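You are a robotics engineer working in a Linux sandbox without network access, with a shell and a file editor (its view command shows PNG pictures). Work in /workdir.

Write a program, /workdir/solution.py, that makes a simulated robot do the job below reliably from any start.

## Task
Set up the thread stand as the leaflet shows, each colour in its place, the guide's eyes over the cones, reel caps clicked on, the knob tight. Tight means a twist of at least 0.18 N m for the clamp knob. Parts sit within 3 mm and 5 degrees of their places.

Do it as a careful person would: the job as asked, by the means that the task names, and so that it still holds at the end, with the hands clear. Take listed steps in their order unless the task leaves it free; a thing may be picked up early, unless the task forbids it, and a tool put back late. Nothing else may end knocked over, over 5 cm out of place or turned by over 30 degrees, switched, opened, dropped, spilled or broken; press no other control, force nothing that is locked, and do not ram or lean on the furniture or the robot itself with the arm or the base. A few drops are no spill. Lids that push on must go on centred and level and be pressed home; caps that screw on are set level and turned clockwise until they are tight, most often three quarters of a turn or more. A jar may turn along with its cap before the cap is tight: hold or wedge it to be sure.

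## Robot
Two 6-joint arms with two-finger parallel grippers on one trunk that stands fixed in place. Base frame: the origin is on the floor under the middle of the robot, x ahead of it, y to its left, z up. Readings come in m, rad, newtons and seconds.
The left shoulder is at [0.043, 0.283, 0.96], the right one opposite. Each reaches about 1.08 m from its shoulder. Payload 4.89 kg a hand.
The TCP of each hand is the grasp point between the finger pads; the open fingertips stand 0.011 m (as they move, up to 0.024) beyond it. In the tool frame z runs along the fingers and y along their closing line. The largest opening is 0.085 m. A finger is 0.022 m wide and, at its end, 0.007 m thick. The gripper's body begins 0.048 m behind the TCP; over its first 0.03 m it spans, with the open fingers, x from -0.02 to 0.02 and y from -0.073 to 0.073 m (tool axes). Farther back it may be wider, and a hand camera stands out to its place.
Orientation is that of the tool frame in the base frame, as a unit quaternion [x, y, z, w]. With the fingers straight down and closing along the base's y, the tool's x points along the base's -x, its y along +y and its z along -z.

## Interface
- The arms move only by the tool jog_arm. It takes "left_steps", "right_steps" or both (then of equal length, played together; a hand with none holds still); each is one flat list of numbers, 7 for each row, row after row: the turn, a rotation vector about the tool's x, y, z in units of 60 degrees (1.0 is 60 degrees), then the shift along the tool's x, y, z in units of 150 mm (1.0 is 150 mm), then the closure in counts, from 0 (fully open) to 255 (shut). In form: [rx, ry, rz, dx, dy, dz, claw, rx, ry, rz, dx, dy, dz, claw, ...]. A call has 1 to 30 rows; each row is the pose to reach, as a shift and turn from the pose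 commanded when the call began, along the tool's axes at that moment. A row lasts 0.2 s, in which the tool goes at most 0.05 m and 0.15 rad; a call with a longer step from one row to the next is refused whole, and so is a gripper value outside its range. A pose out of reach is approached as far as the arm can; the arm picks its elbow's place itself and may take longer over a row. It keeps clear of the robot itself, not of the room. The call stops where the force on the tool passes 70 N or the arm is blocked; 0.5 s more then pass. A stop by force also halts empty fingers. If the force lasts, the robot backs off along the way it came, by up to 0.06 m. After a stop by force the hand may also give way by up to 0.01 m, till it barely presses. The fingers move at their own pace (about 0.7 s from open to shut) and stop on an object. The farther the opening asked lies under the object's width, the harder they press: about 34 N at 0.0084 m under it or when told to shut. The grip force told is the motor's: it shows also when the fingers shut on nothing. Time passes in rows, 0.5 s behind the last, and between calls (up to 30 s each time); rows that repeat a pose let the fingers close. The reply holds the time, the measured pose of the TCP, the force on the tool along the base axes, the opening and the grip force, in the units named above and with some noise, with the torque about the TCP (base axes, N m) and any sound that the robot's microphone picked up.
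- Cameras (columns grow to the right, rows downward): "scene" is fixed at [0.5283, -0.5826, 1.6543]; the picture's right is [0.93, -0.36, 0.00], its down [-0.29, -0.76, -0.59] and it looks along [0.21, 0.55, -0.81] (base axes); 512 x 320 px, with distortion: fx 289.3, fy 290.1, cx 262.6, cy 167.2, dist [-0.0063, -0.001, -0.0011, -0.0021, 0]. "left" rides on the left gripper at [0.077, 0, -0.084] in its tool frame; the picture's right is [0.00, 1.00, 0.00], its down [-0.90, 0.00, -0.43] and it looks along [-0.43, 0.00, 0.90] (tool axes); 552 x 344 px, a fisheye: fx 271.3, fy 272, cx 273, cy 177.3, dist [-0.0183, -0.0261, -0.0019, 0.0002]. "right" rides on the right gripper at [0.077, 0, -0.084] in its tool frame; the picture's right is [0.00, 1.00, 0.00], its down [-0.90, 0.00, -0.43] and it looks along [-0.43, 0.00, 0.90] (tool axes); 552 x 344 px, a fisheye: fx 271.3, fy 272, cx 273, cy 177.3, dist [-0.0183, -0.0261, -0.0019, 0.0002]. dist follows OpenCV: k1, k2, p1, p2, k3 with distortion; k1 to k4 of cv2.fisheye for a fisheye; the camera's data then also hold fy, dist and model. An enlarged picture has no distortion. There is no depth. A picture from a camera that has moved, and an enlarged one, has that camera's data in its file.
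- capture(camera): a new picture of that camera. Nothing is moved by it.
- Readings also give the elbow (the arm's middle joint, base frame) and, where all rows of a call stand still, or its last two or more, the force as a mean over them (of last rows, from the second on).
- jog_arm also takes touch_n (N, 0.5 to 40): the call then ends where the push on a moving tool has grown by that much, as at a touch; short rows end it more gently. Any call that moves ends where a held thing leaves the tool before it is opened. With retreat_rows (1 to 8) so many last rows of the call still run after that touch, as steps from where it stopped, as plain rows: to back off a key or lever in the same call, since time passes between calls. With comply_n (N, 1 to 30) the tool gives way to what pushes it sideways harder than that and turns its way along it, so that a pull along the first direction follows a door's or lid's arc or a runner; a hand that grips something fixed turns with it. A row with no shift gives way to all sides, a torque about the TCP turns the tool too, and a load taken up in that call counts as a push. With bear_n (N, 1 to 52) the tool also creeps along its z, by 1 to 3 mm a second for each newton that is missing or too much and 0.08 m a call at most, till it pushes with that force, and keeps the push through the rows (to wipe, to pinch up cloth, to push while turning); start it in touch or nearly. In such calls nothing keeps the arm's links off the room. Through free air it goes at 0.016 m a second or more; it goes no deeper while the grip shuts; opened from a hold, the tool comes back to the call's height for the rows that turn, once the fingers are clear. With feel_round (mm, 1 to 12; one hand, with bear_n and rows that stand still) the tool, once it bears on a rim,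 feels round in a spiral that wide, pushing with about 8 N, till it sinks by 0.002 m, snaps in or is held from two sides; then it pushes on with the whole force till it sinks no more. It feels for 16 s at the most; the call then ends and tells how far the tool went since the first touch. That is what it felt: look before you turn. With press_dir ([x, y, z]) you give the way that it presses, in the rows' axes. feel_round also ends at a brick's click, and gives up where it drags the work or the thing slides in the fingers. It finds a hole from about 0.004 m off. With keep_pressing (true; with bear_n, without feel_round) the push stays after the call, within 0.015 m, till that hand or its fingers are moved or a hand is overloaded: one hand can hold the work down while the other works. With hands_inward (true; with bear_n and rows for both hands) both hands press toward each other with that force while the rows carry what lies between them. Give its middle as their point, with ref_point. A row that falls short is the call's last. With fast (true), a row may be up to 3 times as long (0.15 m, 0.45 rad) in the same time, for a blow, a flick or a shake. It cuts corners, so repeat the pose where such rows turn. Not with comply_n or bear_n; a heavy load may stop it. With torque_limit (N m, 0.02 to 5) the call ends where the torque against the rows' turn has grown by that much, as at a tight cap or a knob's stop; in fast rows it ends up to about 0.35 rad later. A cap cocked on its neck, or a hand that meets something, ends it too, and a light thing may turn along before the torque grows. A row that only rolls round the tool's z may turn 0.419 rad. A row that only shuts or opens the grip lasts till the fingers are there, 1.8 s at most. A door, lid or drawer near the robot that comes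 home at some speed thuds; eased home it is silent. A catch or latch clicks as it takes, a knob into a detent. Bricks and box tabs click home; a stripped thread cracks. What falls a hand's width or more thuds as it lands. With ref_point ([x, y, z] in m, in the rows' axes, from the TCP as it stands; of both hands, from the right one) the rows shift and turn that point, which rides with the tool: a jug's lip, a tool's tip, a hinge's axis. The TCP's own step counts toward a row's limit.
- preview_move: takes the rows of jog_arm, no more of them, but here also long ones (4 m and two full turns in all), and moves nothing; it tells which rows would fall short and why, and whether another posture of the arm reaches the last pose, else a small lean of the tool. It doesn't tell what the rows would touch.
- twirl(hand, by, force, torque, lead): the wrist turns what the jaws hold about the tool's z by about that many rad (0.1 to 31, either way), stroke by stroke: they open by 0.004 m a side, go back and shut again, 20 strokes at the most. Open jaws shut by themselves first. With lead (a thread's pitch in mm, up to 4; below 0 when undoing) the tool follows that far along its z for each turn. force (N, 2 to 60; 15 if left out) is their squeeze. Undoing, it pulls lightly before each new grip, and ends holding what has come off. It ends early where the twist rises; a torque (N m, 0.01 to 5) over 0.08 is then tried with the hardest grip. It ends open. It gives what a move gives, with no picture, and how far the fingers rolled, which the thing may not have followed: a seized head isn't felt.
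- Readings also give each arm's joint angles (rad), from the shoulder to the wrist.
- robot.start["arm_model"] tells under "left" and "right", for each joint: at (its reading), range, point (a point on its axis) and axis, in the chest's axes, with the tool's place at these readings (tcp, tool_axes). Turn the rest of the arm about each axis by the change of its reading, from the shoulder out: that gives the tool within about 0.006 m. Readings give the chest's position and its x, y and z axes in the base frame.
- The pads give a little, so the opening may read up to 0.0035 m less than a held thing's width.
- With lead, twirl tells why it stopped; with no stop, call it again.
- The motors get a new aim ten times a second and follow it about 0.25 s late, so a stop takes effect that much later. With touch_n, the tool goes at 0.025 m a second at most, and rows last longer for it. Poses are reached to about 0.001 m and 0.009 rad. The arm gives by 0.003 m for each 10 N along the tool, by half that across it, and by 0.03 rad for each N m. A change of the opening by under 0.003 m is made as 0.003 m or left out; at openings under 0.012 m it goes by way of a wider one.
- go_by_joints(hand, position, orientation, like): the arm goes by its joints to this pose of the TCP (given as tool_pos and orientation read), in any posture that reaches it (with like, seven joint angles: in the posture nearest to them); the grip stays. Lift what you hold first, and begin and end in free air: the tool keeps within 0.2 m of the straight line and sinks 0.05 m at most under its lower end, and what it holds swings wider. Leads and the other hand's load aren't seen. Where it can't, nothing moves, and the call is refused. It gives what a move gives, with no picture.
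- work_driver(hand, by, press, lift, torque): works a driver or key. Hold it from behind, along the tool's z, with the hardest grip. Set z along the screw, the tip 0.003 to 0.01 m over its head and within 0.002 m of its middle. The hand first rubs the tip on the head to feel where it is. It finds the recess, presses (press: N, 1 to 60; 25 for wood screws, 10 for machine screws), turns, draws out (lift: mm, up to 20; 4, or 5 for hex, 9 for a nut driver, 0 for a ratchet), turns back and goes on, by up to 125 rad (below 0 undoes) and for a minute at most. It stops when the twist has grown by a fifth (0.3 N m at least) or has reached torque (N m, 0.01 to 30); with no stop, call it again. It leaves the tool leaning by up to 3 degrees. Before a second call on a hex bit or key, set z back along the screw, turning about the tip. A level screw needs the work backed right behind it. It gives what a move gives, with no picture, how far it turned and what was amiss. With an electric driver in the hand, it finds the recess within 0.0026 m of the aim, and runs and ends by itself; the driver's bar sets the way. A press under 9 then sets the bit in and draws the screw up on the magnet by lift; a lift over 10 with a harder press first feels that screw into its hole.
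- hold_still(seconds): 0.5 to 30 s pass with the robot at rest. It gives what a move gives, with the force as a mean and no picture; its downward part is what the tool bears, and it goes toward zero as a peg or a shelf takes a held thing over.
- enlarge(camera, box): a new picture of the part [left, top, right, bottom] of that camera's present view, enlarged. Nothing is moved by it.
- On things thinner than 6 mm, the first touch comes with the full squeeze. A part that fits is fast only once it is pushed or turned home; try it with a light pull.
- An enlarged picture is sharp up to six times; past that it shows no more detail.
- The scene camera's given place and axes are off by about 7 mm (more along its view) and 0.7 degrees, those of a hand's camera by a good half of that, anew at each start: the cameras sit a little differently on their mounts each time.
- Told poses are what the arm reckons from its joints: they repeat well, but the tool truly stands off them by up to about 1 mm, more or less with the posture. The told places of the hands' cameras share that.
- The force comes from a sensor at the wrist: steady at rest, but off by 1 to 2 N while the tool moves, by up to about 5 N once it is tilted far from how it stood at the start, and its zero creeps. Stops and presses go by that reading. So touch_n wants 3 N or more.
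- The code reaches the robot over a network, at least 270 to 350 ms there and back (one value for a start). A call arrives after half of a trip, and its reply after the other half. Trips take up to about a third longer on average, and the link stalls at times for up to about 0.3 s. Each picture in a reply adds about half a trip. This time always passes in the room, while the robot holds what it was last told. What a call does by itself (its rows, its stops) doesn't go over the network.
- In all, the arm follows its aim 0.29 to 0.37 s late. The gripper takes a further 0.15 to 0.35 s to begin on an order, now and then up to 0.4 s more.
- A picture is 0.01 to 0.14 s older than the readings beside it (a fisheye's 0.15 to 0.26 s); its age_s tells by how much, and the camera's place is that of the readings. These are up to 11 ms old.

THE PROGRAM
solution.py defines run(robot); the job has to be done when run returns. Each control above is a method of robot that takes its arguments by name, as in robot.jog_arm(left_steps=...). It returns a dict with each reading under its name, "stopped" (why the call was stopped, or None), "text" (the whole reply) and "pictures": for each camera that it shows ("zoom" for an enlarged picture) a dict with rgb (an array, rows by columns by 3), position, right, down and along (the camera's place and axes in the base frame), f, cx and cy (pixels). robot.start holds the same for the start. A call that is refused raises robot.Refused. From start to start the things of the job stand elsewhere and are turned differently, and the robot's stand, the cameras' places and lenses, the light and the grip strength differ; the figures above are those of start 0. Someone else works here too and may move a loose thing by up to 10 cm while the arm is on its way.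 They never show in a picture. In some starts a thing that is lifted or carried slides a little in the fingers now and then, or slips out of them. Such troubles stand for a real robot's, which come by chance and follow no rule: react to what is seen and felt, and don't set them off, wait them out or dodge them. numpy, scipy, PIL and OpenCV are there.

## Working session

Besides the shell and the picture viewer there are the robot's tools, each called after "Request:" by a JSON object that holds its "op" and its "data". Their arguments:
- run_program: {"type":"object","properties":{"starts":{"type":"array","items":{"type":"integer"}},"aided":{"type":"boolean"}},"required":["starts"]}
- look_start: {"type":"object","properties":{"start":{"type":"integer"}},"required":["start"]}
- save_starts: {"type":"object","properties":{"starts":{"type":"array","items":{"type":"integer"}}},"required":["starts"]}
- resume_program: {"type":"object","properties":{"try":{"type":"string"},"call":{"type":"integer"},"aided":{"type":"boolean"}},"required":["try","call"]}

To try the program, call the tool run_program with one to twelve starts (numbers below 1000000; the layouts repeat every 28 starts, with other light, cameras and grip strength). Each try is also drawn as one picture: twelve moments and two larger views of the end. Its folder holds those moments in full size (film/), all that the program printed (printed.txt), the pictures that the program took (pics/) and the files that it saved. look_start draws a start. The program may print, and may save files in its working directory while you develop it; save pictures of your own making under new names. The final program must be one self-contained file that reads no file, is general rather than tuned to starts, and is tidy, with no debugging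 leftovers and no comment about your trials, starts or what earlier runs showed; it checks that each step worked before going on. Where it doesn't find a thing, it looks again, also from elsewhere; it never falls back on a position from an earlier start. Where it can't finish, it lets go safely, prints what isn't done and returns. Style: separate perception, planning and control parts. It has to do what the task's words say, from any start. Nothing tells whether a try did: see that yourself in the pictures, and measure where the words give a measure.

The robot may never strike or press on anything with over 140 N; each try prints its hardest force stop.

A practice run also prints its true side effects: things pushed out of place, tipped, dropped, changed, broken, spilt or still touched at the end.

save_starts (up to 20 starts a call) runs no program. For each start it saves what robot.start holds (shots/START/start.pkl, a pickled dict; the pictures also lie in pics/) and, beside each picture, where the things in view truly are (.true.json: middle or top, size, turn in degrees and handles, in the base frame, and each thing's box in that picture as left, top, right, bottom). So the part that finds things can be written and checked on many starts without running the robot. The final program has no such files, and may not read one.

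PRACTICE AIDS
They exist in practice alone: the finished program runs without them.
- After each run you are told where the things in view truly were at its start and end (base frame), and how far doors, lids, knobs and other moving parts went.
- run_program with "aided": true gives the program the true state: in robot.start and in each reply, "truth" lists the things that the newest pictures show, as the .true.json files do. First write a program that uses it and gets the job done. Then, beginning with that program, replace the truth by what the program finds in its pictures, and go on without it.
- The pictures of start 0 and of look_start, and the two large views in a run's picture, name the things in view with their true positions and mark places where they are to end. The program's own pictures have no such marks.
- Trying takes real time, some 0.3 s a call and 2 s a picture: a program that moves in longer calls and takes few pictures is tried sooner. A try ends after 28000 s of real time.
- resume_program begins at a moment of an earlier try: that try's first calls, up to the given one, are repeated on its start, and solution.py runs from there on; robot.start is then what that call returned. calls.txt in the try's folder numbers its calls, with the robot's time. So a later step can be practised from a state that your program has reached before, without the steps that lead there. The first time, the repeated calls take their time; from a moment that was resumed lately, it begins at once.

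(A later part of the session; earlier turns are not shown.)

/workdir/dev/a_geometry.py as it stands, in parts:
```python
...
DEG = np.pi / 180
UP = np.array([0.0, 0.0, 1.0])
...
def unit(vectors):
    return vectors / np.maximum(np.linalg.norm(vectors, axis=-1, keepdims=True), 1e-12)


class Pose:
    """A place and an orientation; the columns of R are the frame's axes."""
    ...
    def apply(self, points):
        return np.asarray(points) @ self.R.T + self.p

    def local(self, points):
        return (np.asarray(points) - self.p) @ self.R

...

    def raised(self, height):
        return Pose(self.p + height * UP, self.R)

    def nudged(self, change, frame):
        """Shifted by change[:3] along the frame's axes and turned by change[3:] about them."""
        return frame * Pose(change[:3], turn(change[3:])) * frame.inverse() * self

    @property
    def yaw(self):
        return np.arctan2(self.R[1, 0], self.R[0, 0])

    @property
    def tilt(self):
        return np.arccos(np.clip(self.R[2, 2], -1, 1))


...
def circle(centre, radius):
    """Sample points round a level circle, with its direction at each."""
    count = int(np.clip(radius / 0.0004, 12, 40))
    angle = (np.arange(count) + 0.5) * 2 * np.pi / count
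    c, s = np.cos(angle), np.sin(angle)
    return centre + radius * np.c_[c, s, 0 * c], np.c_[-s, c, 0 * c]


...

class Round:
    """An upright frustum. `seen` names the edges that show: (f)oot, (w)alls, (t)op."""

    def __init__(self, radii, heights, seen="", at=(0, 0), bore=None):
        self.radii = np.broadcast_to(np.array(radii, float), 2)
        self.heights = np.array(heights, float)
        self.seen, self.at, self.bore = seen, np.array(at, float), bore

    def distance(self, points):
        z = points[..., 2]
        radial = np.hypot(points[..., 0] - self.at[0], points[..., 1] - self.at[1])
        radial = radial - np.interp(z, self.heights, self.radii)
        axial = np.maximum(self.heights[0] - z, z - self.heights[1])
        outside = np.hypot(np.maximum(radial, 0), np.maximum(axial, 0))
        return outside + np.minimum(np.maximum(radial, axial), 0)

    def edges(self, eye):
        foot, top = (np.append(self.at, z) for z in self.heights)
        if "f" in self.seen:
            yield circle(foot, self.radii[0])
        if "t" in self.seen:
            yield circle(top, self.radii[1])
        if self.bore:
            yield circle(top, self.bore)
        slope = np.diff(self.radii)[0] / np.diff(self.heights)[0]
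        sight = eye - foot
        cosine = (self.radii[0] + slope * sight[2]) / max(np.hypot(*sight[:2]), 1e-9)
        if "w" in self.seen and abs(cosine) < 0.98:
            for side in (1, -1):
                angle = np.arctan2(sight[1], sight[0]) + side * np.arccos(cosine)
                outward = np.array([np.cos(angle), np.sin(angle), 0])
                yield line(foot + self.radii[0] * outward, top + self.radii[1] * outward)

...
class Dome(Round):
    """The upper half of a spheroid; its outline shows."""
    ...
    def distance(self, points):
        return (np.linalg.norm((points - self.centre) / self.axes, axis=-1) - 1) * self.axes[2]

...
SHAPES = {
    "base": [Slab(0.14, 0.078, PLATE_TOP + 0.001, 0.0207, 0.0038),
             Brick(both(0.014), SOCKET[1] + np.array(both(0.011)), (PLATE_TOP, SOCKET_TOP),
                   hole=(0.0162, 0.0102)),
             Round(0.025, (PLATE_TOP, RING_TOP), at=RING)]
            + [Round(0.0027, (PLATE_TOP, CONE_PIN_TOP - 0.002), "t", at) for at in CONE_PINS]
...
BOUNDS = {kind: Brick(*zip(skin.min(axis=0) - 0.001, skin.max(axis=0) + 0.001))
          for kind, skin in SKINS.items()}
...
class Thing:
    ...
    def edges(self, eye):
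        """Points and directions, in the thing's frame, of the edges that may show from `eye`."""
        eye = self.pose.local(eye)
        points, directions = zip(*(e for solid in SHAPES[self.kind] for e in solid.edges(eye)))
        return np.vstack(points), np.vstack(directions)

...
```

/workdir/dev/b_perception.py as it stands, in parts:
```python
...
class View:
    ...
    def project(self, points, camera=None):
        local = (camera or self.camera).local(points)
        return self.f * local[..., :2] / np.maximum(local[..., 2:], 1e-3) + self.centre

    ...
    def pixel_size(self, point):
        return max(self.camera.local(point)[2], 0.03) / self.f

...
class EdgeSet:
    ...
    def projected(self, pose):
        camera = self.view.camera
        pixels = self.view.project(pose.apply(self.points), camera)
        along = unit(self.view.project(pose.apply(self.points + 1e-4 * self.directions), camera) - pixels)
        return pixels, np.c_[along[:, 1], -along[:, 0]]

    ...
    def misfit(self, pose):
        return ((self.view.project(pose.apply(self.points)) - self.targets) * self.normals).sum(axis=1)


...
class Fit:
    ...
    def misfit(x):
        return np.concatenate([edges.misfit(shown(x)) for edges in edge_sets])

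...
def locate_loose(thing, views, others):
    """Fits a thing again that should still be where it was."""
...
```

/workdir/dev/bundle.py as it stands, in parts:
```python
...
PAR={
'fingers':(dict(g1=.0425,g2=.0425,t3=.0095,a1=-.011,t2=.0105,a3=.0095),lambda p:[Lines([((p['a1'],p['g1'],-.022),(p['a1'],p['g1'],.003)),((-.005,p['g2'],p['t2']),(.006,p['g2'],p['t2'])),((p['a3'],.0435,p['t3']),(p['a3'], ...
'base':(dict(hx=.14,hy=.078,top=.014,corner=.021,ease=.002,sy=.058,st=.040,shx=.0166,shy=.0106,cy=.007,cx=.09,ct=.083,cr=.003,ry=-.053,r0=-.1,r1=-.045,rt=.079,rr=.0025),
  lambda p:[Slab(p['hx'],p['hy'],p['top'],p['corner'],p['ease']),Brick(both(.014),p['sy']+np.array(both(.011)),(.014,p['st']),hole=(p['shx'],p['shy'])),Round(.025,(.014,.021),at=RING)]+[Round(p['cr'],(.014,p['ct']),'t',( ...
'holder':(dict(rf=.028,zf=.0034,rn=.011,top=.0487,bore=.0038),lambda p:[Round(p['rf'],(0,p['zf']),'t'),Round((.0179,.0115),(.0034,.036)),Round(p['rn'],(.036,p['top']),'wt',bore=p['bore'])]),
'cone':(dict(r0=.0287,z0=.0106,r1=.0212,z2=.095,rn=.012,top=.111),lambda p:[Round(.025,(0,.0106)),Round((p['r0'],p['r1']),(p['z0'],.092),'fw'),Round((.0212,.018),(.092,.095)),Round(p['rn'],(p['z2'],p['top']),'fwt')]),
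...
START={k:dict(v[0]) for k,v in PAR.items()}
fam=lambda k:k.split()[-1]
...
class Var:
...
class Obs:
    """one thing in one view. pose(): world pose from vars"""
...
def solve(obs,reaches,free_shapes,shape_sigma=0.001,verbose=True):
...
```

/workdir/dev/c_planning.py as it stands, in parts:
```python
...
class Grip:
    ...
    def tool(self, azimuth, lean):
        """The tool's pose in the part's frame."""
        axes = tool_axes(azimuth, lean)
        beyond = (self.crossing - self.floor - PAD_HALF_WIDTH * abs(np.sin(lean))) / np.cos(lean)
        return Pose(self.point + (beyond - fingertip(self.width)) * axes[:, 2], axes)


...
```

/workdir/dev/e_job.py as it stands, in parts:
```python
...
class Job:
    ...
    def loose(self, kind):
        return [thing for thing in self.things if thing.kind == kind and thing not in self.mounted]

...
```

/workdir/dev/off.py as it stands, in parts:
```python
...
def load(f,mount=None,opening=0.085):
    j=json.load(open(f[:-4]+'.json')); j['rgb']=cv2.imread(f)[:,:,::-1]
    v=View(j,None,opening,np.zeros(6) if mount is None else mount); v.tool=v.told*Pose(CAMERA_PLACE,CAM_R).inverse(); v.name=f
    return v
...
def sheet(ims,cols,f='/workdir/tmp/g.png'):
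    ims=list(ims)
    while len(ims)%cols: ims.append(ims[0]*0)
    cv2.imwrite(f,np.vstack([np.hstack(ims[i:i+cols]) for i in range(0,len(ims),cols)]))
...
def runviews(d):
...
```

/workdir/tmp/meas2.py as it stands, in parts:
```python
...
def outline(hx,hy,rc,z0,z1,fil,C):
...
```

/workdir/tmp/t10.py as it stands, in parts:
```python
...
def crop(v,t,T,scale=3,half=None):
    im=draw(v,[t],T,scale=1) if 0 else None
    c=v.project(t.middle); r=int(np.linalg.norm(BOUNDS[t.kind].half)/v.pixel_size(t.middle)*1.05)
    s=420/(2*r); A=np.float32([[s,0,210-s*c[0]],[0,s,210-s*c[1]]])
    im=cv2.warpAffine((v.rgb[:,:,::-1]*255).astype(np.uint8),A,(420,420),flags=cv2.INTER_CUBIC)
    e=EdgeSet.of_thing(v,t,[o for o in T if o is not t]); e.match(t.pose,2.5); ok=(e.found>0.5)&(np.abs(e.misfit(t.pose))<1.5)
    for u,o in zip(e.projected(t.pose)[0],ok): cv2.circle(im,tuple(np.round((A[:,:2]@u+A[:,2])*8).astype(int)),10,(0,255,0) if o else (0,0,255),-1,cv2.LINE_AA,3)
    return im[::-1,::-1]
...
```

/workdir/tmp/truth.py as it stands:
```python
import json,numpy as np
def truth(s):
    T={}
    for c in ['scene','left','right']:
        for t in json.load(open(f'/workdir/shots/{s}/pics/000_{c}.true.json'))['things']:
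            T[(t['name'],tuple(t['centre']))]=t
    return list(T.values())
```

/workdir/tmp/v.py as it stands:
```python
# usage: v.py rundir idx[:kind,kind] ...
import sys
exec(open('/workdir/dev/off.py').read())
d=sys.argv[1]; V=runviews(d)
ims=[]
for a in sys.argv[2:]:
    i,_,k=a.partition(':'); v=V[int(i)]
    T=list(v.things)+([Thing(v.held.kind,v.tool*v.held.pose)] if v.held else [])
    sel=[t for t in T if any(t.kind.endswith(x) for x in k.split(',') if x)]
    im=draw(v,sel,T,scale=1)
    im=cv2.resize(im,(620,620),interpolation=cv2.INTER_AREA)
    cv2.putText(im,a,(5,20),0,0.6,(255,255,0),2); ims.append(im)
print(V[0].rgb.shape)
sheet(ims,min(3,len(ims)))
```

```bash
cd /workdir && for s in 0 2 7; do grep "^close\|^dropped" runs/016_start$s/log.txt | tr '\n' ';' | cut -c1-1500; echo; done; python - <<'E'
exec(open('/workdir/dev/off.py').read())
ims=[]
for s in (0,2,7):
    d=f'runs/016_start{s}'; V=runviews(d); T=pickle.load(open(d+'/truths.pkl','rb'))
    print(s,[(t['name'],t['centre'],t['yaw'],t['tilt'],t['size'],t['foot_top_z']) for t in T[-1][2] if t['tilt']>3])
    n=[x[1] for x in T if x[0]=='overview'][0]
    for v in V[n-4:n-2]+V[n-2:n]: ims.append(cv2.resize((v.rgb[:,:,::-1]*255).astype(np.uint8),(460,460),interpolation=cv2.INTER_AREA))
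sheet(ims,4)
E
```

```text
dropped knob 0.11692332822088083 44.23977447269738 [ 0.6428 -0.1513  0.8936];dropped cap 0.06041396879547937 -42.005003759646875 [ 0.65   -0.15    0.8285];dropped cushion 0.06694097525795899 -27.30236998548491 [ 0.65 -0.15  0.84];dropped holder 0.13008171873984647 -26.67709041078577 [ 0.65   -0.15    0.9309];dropped cap 0.07325598201542963 -35.35330947656815 [ 0.65   -0.15    0.8413];dropped green reel 0.1187115727965566 26.514161581262773 [ 0.65   -0.15    0.9178];dropped red cone 0.15552337730018767 -29.54500644103039 [ 0.65   -0.15    1.0179];dropped guide 0.08525946457074599 -38.76769418987679 [0.6432 0.02   0.8516];dropped mast 0.09992270521318233 -31.538132144302978 [ 0.65   -0.15    1.0124];close red overlock cone 43;close red overlock cone 44;close red overlock cone 45;close green cotton reel 46;close green cotton reel 47;close green cotton reel 48;close pin cushion 49;close pin cushion 50;close pin cushion 51;close guide mast 52;close guide mast 53;close guide mast 54;close thread guide 55;close thread guide 56;close thread guide 57;close reel cap 58;close reel cap 59;close reel cap 60;close clamp knob 61;close clamp knob 62;close clamp knob 63;

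dropped knob 0.06085494586749683 35.920424850304066 [ 0.65   -0.218   0.8352];dropped cap 0.12360461738072519 38.533322664153296 [ 0.654  -0.214   0.8917];dropped cushion 0.11336285258700037 37.7816304171864 [ 0.6529 -0.2142  0.8873];dropped holder 0.07003008876214031 32.39693799313503 [0.622  0.166  0.8709];dropped cap 0.1067039200906289 -30.10421619859897 [ 0.654  -0.214   0.8748];dropped green reel 0.15193073765469806 -33.10802715513258 [ 0.6518 -0.2144  0.9526];dropped red cone 0.10342392611795632 43.6443635632047 [0.622  0.17   0.9658];dropped guide 0.09382698701338515 -29.03735074228949 [ 0.6314 -0.1919  0.8602];dropped mast 0.13939509560699243 36.05323765302222 [ 0.646  -0.206   1.0518];close cone holder 43;close cone holder 44;close cone holder 45;close green cotton reel 46;close green cotton reel 47;close green cotton reel 48;close pin cushion 49;close pin cushion 50;close pin cushion 51;close guide mast 52;close guide mast 53;close guide mast 54;close clamp knob 55;close clamp knob 56;close clamp knob 57;

dropped knob 0.15743930829225095 -34.44302388279277 [0.638  0.106  0.9317];dropped cap 0.1298465444694037 -26.90835724263958 [0.638  0.106  0.8979];dropped cushion 0.10086841181496331 -29.441626131657095 [0.637  0.1054 0.8748];dropped holder 0.08328939466213944 25.050655753100994 [0.638  0.15   0.8841];dropped cap 0.0933428691255522 37.14927801078805 [0.638  0.106  0.8614];dropped red cone 0.12390821876768848 -40.318092552425604 [0.6308 0.1513 0.9886];dropped guide 0.1557142382784717 -34.35973935480163 [ 0.6451 -0.128   0.9221];dropped mast 0.0609427642227221 29.42335946760345 [ 0.654  -0.138   0.9734];close red overlock cone 41;close red overlock cone 42;close red overlock cone 43;close pin cushion 44;close pin cushion 45;close pin cushion 46;close guide mast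 47;close guide mast 48;close guide mast 49;

0 [('red overlock cone', [0.695, -0.216, 0.765], 3.0, 96, [0.058, 0.058, 0.112], [0.719, 0.811]), ('green cotton reel', [0.764, -0.43, 0.755], 121.0, 90, [0.03, 0.03, 0.055], [0.737, 0.773]), ('pin cushion', [0.79, -0.163, 0.76], -63.0, 90, [0.04, 0.04, 0.037], [0.737, 0.783]), ('guide mast', [0.625, -0.188, 0.746], 169.0, 90, [0.016, 0.01, 0.205], [0.74, 0.753]), ('thread guide', [0.633, -0.008, 0.745], -105.0, 173, [0.21, 0.065, 0.014], [0.734, 0.756]), ('reel cap', [0.749, -0.177, 0.75], 156.0, 117, [0.028, 0.028, 0.016], [0.729, 0.771]), ('clamp knob', [0.695, -0.013, 0.753], 108.0, 67, [0.028, 0.028, 0.025], [0.731, 0.775])]
2 [('cone holder', [0.651, 0.173, 0.759], -81.0, 111, [0.056, 0.056, 0.05], [0.723, 0.795]), ('red overlock cone', [0.384, 0.177, 0.025], 81.0, 96, [0.058, 0.058, 0.112], [-0.021, 0.071]), ('green cotton reel', [0.637, -0.166, 0.755], 66.0, 90, [0.03, 0.03, 0.055], [0.735, 0.775]), ('pin cushion', [0.579, -0.23, 0.76], 102.0, 90, [0.04, 0.04, 0.037], [0.739, 0.781]), ('guide mast', [0.674, -0.114, 0.746], 13.0, 90, [0.016, 0.01, 0.205], [0.74, 0.753]), ('thread guide', [0.662, -0.199, 0.745], 143.0, 7, [0.21, 0.065, 0.014], [0.734, 0.756]), ('clamp knob', [0.727, -0.21, 0.752], 166.0, 180, [0.028, 0.028, 0.025], [0.74, 0.765])]
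7 [('red overlock cone', [0.61, 0.141, 0.765], -27.0, 96, [0.058, 0.058, 0.112], [0.719, 0.811]), ('pin cushion', [0.714, 0.33, 0.76], 41.0, 90, [0.04, 0.04, 0.037], [0.732, 0.788]), ('guide mast', [0.705, -0.107, 0.748], -86.0, 90, [0.016, 0.01, 0.205], [0.74, 0.756]), ('clamp knob', [1.002, 0.459, 0.012], -33.0, 180, [0.028, 0.028, 0.025], [0.0, 0.025])]
```

View /workdir/tmp/g.png

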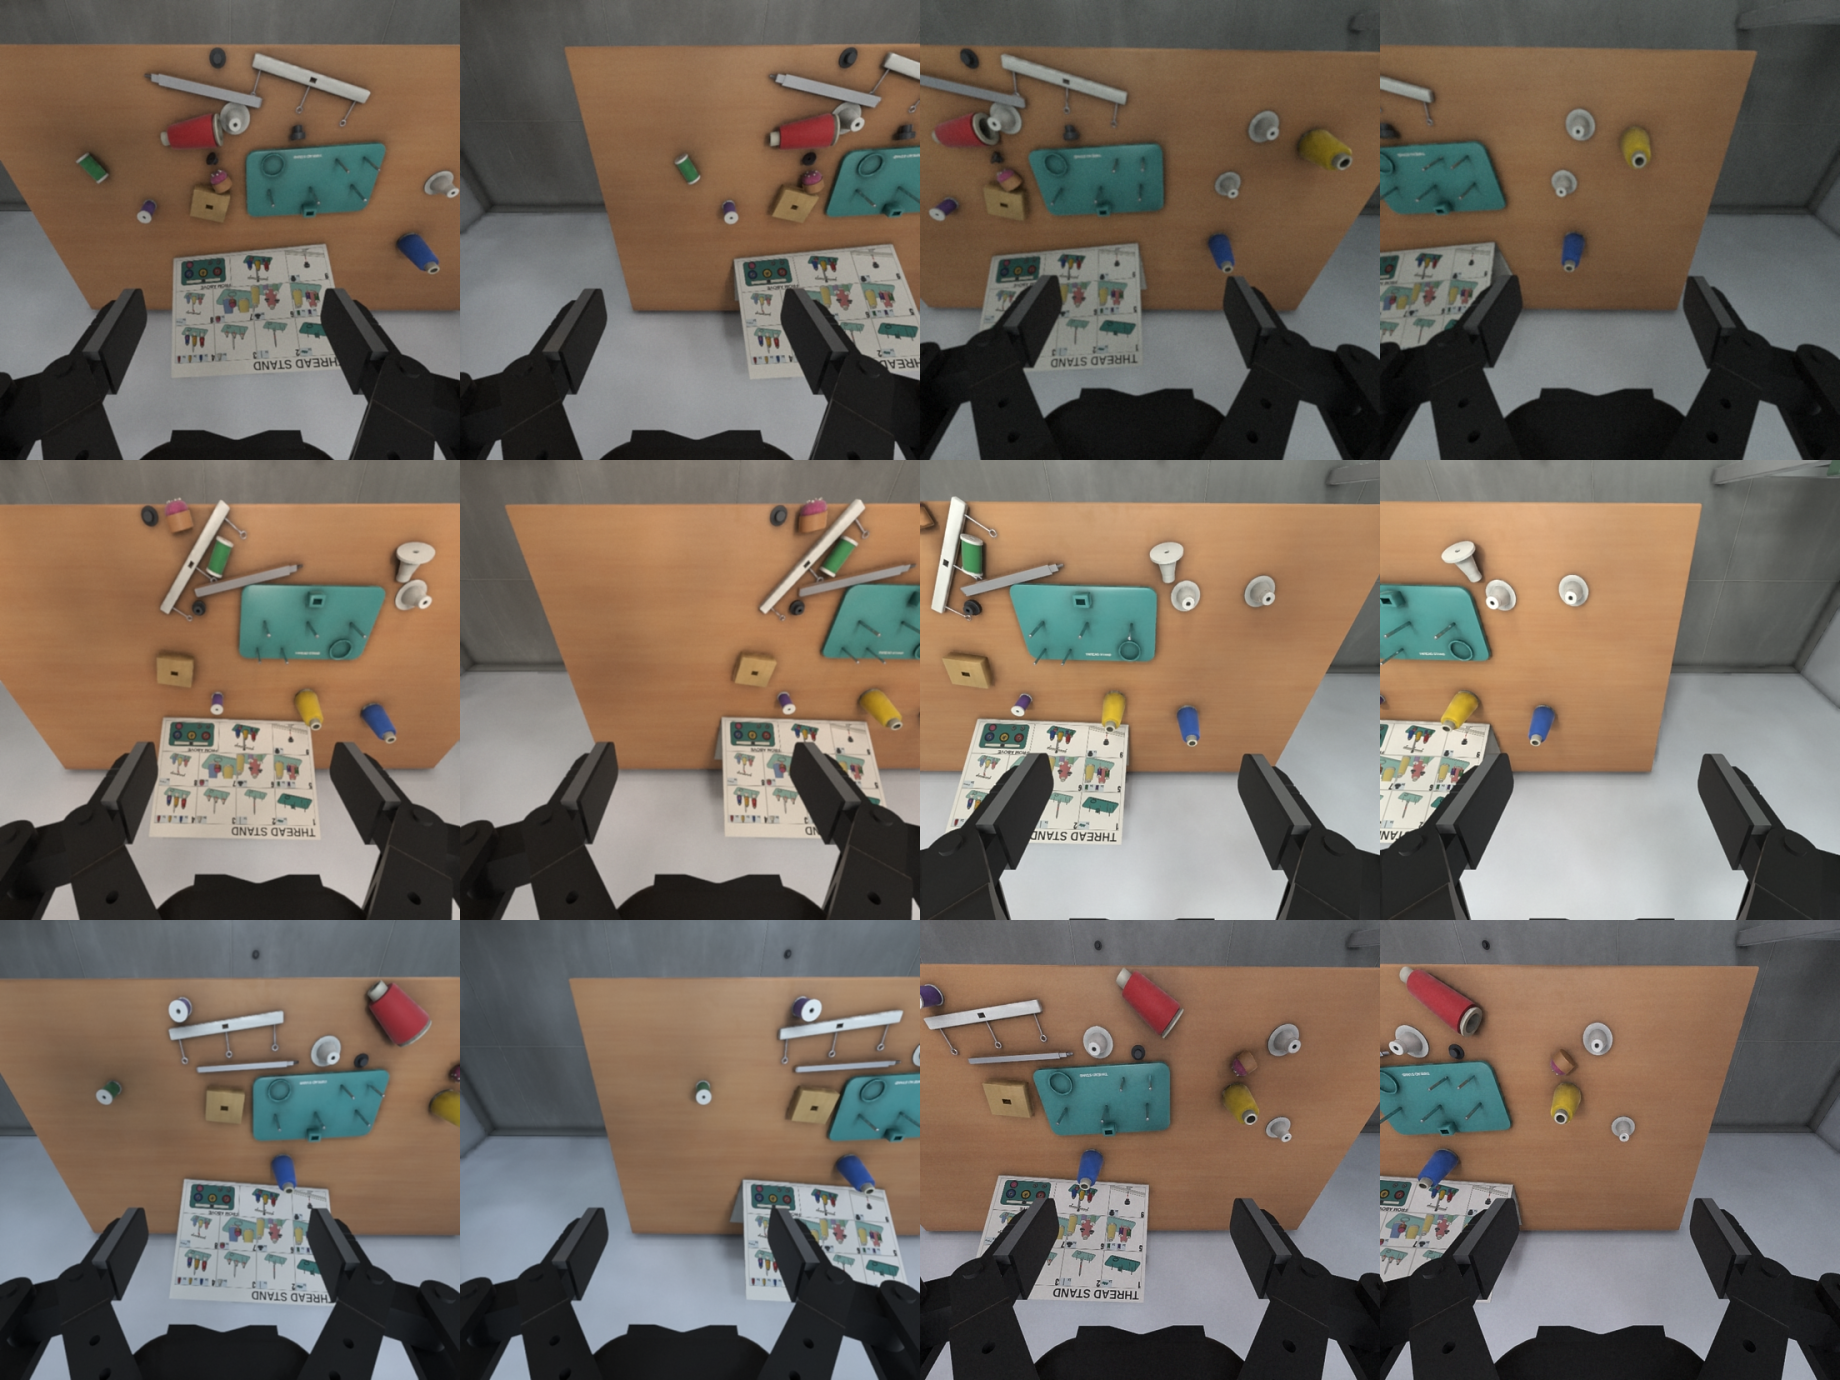

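```bash
cd /workdir && cat > tmp/c1.py <<'E'
exec(open('/workdir/dev/off.py').read())
ims=[]
R={s:(runviews(f'runs/016_start{s}'),pickle.load(open(f'runs/016_start{s}/truths.pkl','rb'))[-1][2]) for s in (0,2,7)}
for s,i,name in [(0,48,'green'),(0,47,'green'),(2,48,'green'),(0,51,'cushion'),(2,51,'cushion'),(7,45,'cushion'),(0,60,'cap'),(0,59,'cap'),(0,63,'knob'),(2,57,'knob'),(2,45,'holder'),(2,44,'holder'),(0,45,'red'),(7,43,'red'),(7,42,'red')]:
    V,T=R[s]; v=V[i]; t=[t for t in T if name in t['name'] and t['tilt']>8][0]; p=np.array(t['centre'])
    c=v.project(p); h=int(np.linalg.norm(t['size'])/2/v.pixel_size(p)*0.95); S=380/(2*h)
    M=np.array([[S,0,-S*(c[0]-h)],[0,S,-S*(c[1]-h)]])
    im=cv2.warpAffine((v.rgb[:,:,::-1]**0.7*255).astype(np.uint8),M,(380,380),flags=cv2.INTER_CUBIC)
    cv2.putText(im,f'{s}:{i}',(5,20),0,0.6,(255,255,0),2); ims.append(im)
sheet(ims,5)
E
python tmp/c1.py
```

```text
(no output)
```

View /workdir/tmp/g.png

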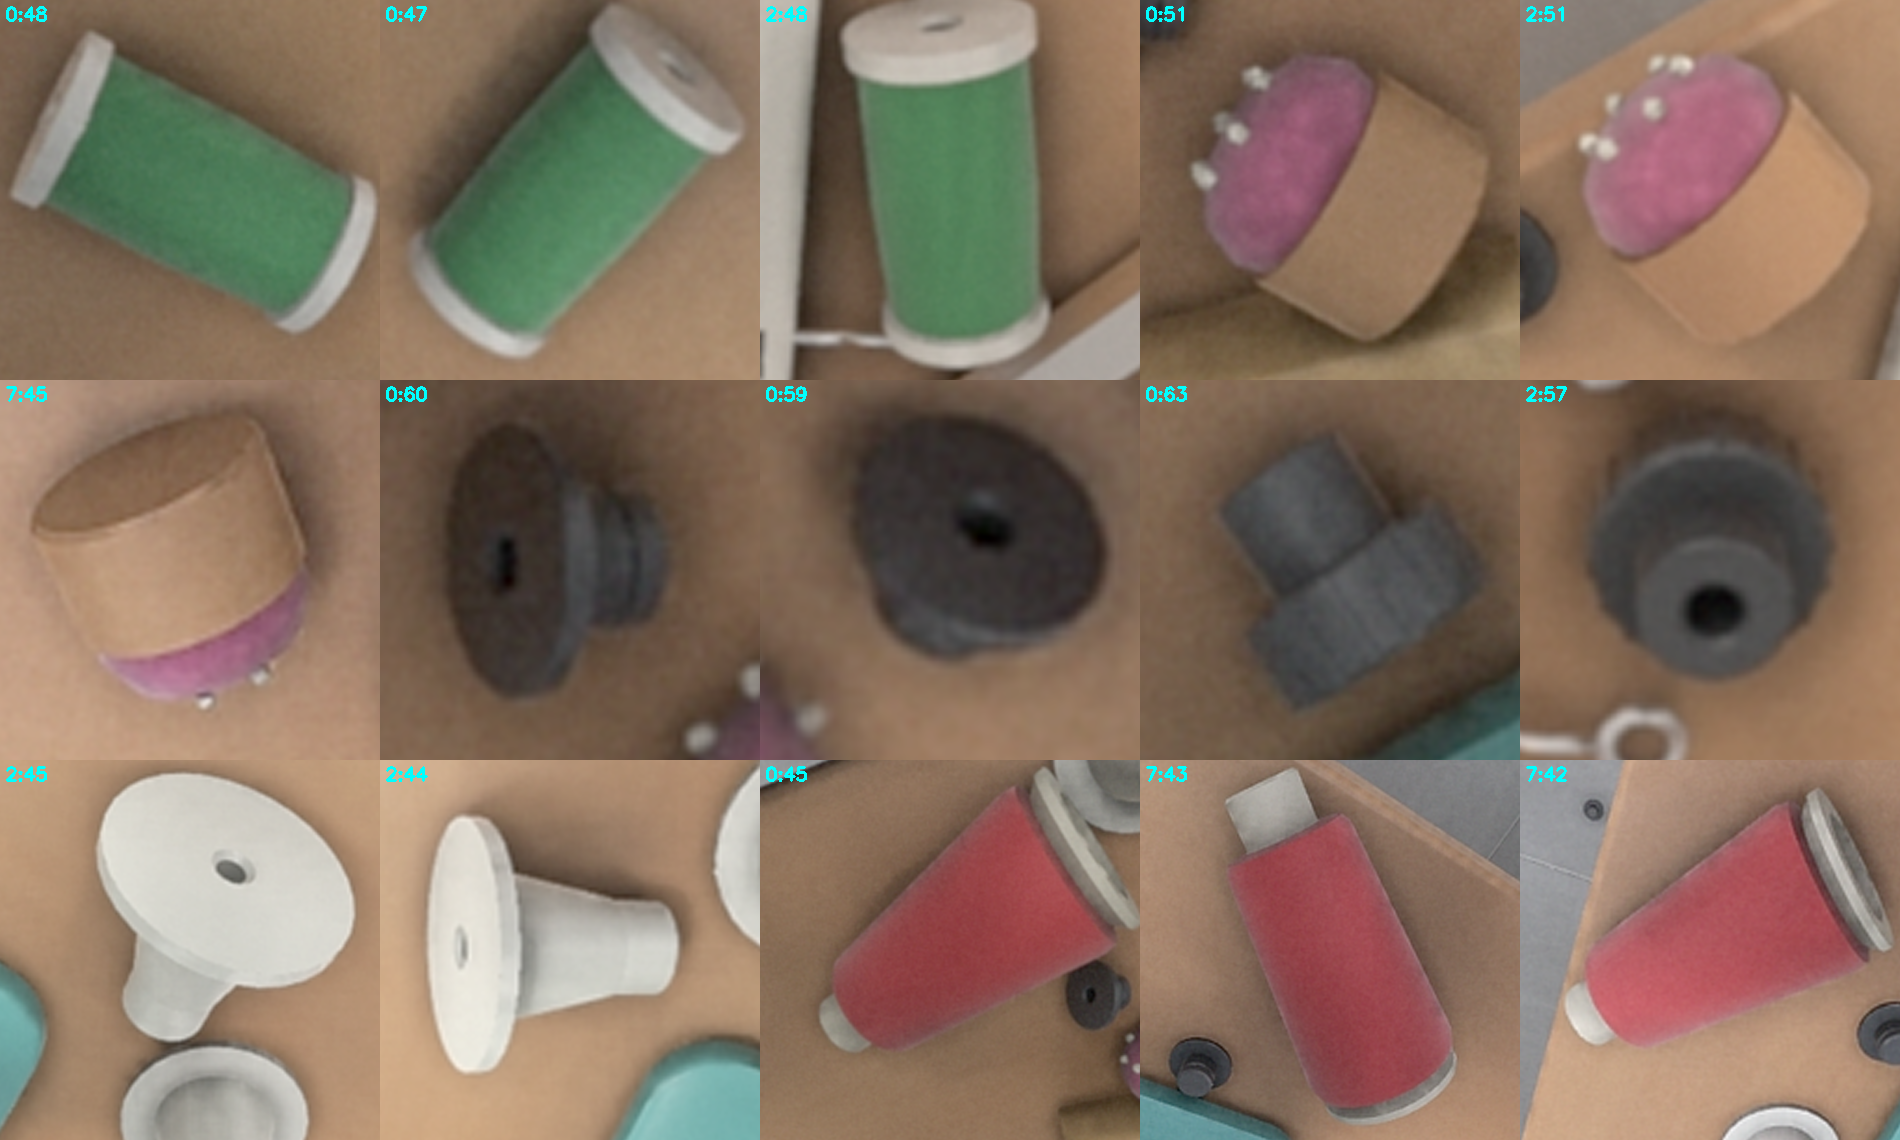

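```bash
cd /workdir
python - <<'E'
def sub(f,a,b,n=1):
    s=open(f).read(); assert s.count(a)>=1,(f,a); open(f,'w').write(s.replace(a,b,n))
A='dev/a_geometry.py'
s=open(A).read()
a=s.index('class Round:'); b=s.index('    def distance(self, points):\n        z = points')
s=s[:a]+'''class Round:
    """A frustum along z. `seen` names the edges that show: (f)oot, (w)alls, (t)op, the rims' (o)utline."""

    def __init__(self, radii, heights, seen="", at=(0, 0), bore=None, ease=0.0005):
        self.radii = np.broadcast_to(np.array(radii, float), 2)
        self.heights = np.array(heights, float)
        self.seen, self.at, self.bore, self.ease = seen, np.array(at, float), bore, ease

'''+s[b:]
a=s.index('    def edges(self, eye):\n        foot, top = (np.append'); b=s.index('        sight = eye - foot')
s=s[:a]+'''    def outline(self, eye, end, slope):
        """The part of an eased rim (0: foot, 1: top) at which the surface turns away from the eye."""
        centre, up = np.append(self.at, self.heights[end]), 2 * end - 1
        points, directions = circle(centre, self.radii[end])
        outward, sight = unit(points - centre), eye - points
        out, along = (sight * outward).sum(axis=1), sight[:, 2]
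        normal = unit(np.abs(np.c_[along, out]))
        points = points + self.ease * ((normal[:, :1] - 1) * outward + (normal[:, 1:] - 1) * up * UP)
        turning = (out > slope * along) != (up * along > 0)
        return points[turning], directions[turning]

    def edges(self, eye, toppled=False):
        foot, top = (np.append(self.at, z) for z in self.heights)
        slope = np.diff(self.radii)[0] / np.diff(self.heights)[0]
        seen = "ow" if toppled else self.seen
        if "f" in seen:
            yield circle(foot, self.radii[0])
        if "t" in seen:
            yield circle(top, self.radii[1])
        if "o" in seen:
            yield from (self.outline(eye, end, slope) for end in (0, 1))
        if self.bore:
            yield circle(top if self.bore > 0 else foot, abs(self.bore))
'''+s[b:]
s=s.replace('if "w" in self.seen and abs(cosine)','if "w" in seen and abs(cosine)')
s=s.replace('    def edges(self, eye):\n        sight = (eye - self.centre)','    def edges(self, eye, toppled=False):\n        sight = (eye - self.centre)')
s=s.replace('    def edges(self, eye):\n        ring =','    def edges(self, eye, toppled=False):\n        ring =')
s=s.replace('    def edges(self, eye):\n        top = 2','    def edges(self, eye, toppled=False):\n        top = 2')
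s=s.replace('''        eye = self.pose.local(eye)
        points, directions = zip(*(e for solid in SHAPES[self.kind] for e in solid.edges(eye)))''','''        eye = self.pose.local(eye)
        points, directions = zip(*(e for solid in SHAPES[self.kind] for e in solid.edges(eye, self.toppled)))''')
s=s.replace('''    @property
    def middle(self):''','''    @property
    def toppled(self):
        return self.kind != "leaflet" and self.pose.tilt > 20 * DEG

    @property
    def middle(self):''')
open(A,'w').write(s)
E
cat > tmp/b3.py <<'E'
exec(open('/workdir/dev/bundle.py').read())
PAR['reel']=(dict(rf=.015,zf=.004,e=.0007,r=.0136,z0=.0042,top=.055,bore=.003),lambda p:[Round(p['rf'],(.055-p['top'],p['zf']),'o',bore=-p['bore'],ease=p['e']),Round(p['r'],(p['z0'],.055-p['z0']),'fw'),Round(p['rf'],(.055-p['zf'],p['top']),'o',bore=p['bore'],ease=p['e'])])
PAR['cushion']=(dict(r=.02,e=.001,zr=.02,rb=.0185,zb=.021,rd=.0193,zd=.0224,zt=.036),lambda p:[Round(p['r'],(0,p['zr']),'o',ease=p['e']),Round(p['rb'],(.02,p['zb']),'t'),Dome(p['rd'],(p['zd'],p['zt']))])
for k in('reel','cushion'): START[k]=dict(PAR[k][0])
for k in list(PAR):
    if k not in('reel','cushion','fingers'): PAR[k]=({},lambda p,S=SHAPES[[x for x in SHAPES if fam(x)==k][0]]:S)
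obs=[];H=[]
for d in ['runs/015_start29','runs/015_start32','runs/015_start37','runs/016_start0','runs/016_start2','runs/016_start7','runs/012_start0']:
    V=runviews(d); zero=Var([0]*6)
    for i,v in enumerate(V):
        v.err=Var([.0003]*3+[.0005]*3); v.mvar=zero; v.i=i; v.d=d
    for i,v in enumerate(V):
        if not v.held or fam(v.held.kind) not in('reel','cushion') or V[i-1].held: continue
        k=v.held.kind; loose=[u for u in V[i-2:i] if not u.held and any(t.kind==k and np.linalg.norm(t.pose.p-u.tool.p)<.25 for t in u.things)]
        u=loose[-1]; t=[t for t in u.things if t.kind==k][0]
        P=locate_loose(t,[u],u.things).pose
        var=Var([.003,.003,.0002,0,0,0]); ground=.74
        for u in loose:
            obs.append(Obs(u,k,lambda P=P,var=var,u=u:Pose([*P.p[:2],.74]).nudged(var.x,Pose(P.p)).nudged(u.err.x,Pose(u.tool.p)),[var,u.err],lambda u=u,k=k:[x for x in u.things if x.kind!=k]))
        slide=Var([.0004,.001,.0004,.004,.006,0,.03])
        def pose(v=v,var=var,slide=slide,P=P):
            h=v.held.pose*Pose(var.x[:3]+[0,0,.74-P.p[2]])
            h=h.nudged(slide.x[:6],Pose([0,0,.015])); a=h.R[1]
            return v.tool*h*Pose(R=np.eye(3)-slide.x[6]*np.outer(a,a))
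        o=Obs(v,k,pose,[var,slide]); o.slide=slide; o.var=var
        if not(d.endswith('37') and i==70): obs.append(o); H.append(o)
solve(obs,(8,5,4),[]); use=solve(obs,(4,3,2,2,2),['reel','cushion'])
for o in use:
    print(o.view.d[-11:],o.view.i,o.kind,'%.2f'%(o.e.found*(np.abs(o.e.misfit(o.pose()))<1.5)).mean(),len(o.e.found),*( [(1000*o.slide.x).round(1),(1000*o.var.x[:3]).round(1)] if o in H else []))
ims=[]
for o in [o for o in use if 'reel' in o.kind][:6]+[o for o in use if 'cushion' in o.kind][:9]:
    v=o.view; P=o.pose(); p=P.apply(BOUNDS[o.kind].centre); c=v.project(p); h=int(np.linalg.norm(BOUNDS[o.kind].half)/v.pixel_size(p)*.9); S=380/(2*h)
    M=np.array([[S,0,-S*(c[0]-h)],[0,S,-S*(c[1]-h)]]); im=cv2.warpAffine((v.rgb[:,:,::-1]**0.8*255).astype(np.uint8),M,(380,380),flags=cv2.INTER_CUBIC)
    for u,ok in zip(o.e.projected(P)[0],(o.e.found>.5)&(np.abs(o.e.misfit(P))<1.5)): cv2.circle(im,tuple(np.round((M@np.r_[u,1])*8).astype(int)),10,(0,255,0) if ok else (0,0,255),-1,cv2.LINE_AA,3)
    ims.append(im)
sheet(ims,5)
E
python tmp/b3.py
```

```text
reach 8 obs 56 median|r| 0.615
reach 5 obs 56 median|r| 0.577
reach 4 obs 56 median|r| 0.554
reach 4 obs 56 median|r| 0.282
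reach 3 obs 56 median|r| 0.263
reach 2 obs 56 median|r| 0.251
reach 2 obs 56 median|r| 0.251
reach 2 obs 56 median|r| 0.249
reel rf=14.80(0.03) zf=3.40(0.07) e=-1.94(0.12) r=13.89(0.02) z0=5.80(0.09) top=53.72(0.06) bore=2.86(0.03)
cushion r=19.80(0.09) e=-0.49(0.49) zr=20.73(0.60) rb=18.09(0.20) zb=21.19(0.37) rd=19.11(0.11) zd=22.15(0.56) zt=39.55(0.29)
015_start29 30 green reel 1.00 116
015_start29 31 green reel 0.97 116
015_start29 32 green reel 0.93 86 [ 0.2 -0.3 -0.3  0.3  0.8  0.   7.2] [-0.2  0.   0. ]
015_start29 34 purple reel 1.00 110
015_start29 35 purple reel 0.96 112
015_start29 36 purple reel 1.00 84 [ 0.2 -0.3  0.2 -0.5 -1.   0.   2.2] [-0.  -0.2 -0.1]
015_start29 37 purple reel 1.00 116
015_start29 38 purple reel 0.98 116
015_start29 39 purple reel 0.92 73 [ 0.2 -0.4 -0.1 -1.1  0.2  0.   6.8] [ 0.2 -0.3 -0. ]
015_start29 50 cushion 0.92 53
015_start29 51 cushion 0.84 54
015_start29 52 cushion 0.63 46 [ 0.1 -0.3  0.1  0.3  0.4  0.  -8.5] [-0.9  0.8  0. ]
015_start32 40 green reel 0.97 116
015_start32 41 green reel 0.96 116
015_start32 42 green reel 0.99 83 [ 0.6 -0.4 -0.  -0.   0.8  0.   6.5] [-0.7  0.3 -0.1]
015_start32 44 purple reel 1.00 113
015_start32 45 purple reel 0.97 115
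015_start32 46 purple reel 0.96 83 [ 0.9 -0.1  0.2  0.2  1.9  0.  -9.6] [-0.5 -0.1 -0.1]
015_start32 57 cushion 0.79 52
015_start32 58 cushion 0.78 58
015_start32 59 cushion 0.84 45 [-0.1 -0.2  0.   0.1 -0.3  0.  -3.7] [-0.8  0.2 -0.1]
015_start37 45 green reel 0.99 113
015_start37 46 green reel 0.93 115
015_start37 47 green reel 0.97 88 [0.3 0.1 0.1 0.7 2.2 0.  3.7] [-0.  -0.1 -0. ]
015_start37 49 purple reel 0.94 116
015_start37 50 purple reel 0.95 116
015_start37 51 purple reel 0.74 66 [ 0.1  0.4  0.  -1.6 -1.5  0.  21.8] [0.2 0.  0.1]
015_start37 52 purple reel 0.99 113
015_start37 53 purple reel 0.91 116
015_start37 54 purple reel 0.98 85 [ 0.2  0.  -0.   1.2  2.5  0.   3.3] [-0.1 -0.1 -0. ]
015_start37 65 cushion 0.89 54
015_start37 66 cushion 0.79 52
015_start37 67 cushion 1.00 43 [ 0.1 -0.4 -0.  -0.1  0.   0.  -9.1] [-1.   0.   0.1]
015_start37 68 cushion 0.83 52
015_start37 69 cushion 0.83 56
/016_start0 12 cushion 0.88 53
/016_start0 13 cushion 0.85 52
/016_start0 14 cushion 0.94 41 [-0.3  0.3 -0.1  0.3  0.8  0.  -5. ] [-1.1 -0.   0.1]
/016_start0 21 green reel 0.99 113
/016_start0 22 green reel 0.95 115
/016_start0 23 green reel 1.00 86 [ 0.4  0.1  0.1 -2.2  4.3  0.   5.9] [-0.1  0.   0.1]
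/016_start2 12 cushion 0.80 53
/016_start2 13 cushion 0.74 54
/016_start2 14 cushion 0.95 42 [ 0.3  0.2  0.3  0.2 -2.3  0.   3.1] [-1.6  0.  -0.1]
/016_start2 21 green reel 0.99 113
/016_start2 22 green reel 0.97 115
/016_start2 23 green reel 0.96 85 [-0.   0.   0.2  0.9  1.5  0.  16.1] [ 0.  -0.  -0.2]
/016_start7 12 cushion 0.79 52
/016_start7 13 cushion 0.73 54
/016_start7 14 cushion 0.92 39 [-0.2  0.5  0.1 -0.  -1.4  0.  11.6] [-1.6 -0.  -0.1]
/012_start0 33 green reel 0.95 115
/012_start0 34 green reel 0.93 87 [  0.2  -0.5  -0.4   1.5   4.9   0.  -14.3] [-0.3 -0.   0.1]
/012_start0 36 purple reel 0.92 113
/012_start0 37 purple reel 0.95 84 [ -0.1  -0.6  -0.6   1.3   5.5   0.  -17.5] [ 0.1 -0.1  0.1]
/012_start0 45 cushion 0.84 57
/012_start0 46 cushion 0.89 47 [  0.3  -0.5   0.   -0.4   2.3   0.  -20.2] [-0.5 -0.1  0.1]
```

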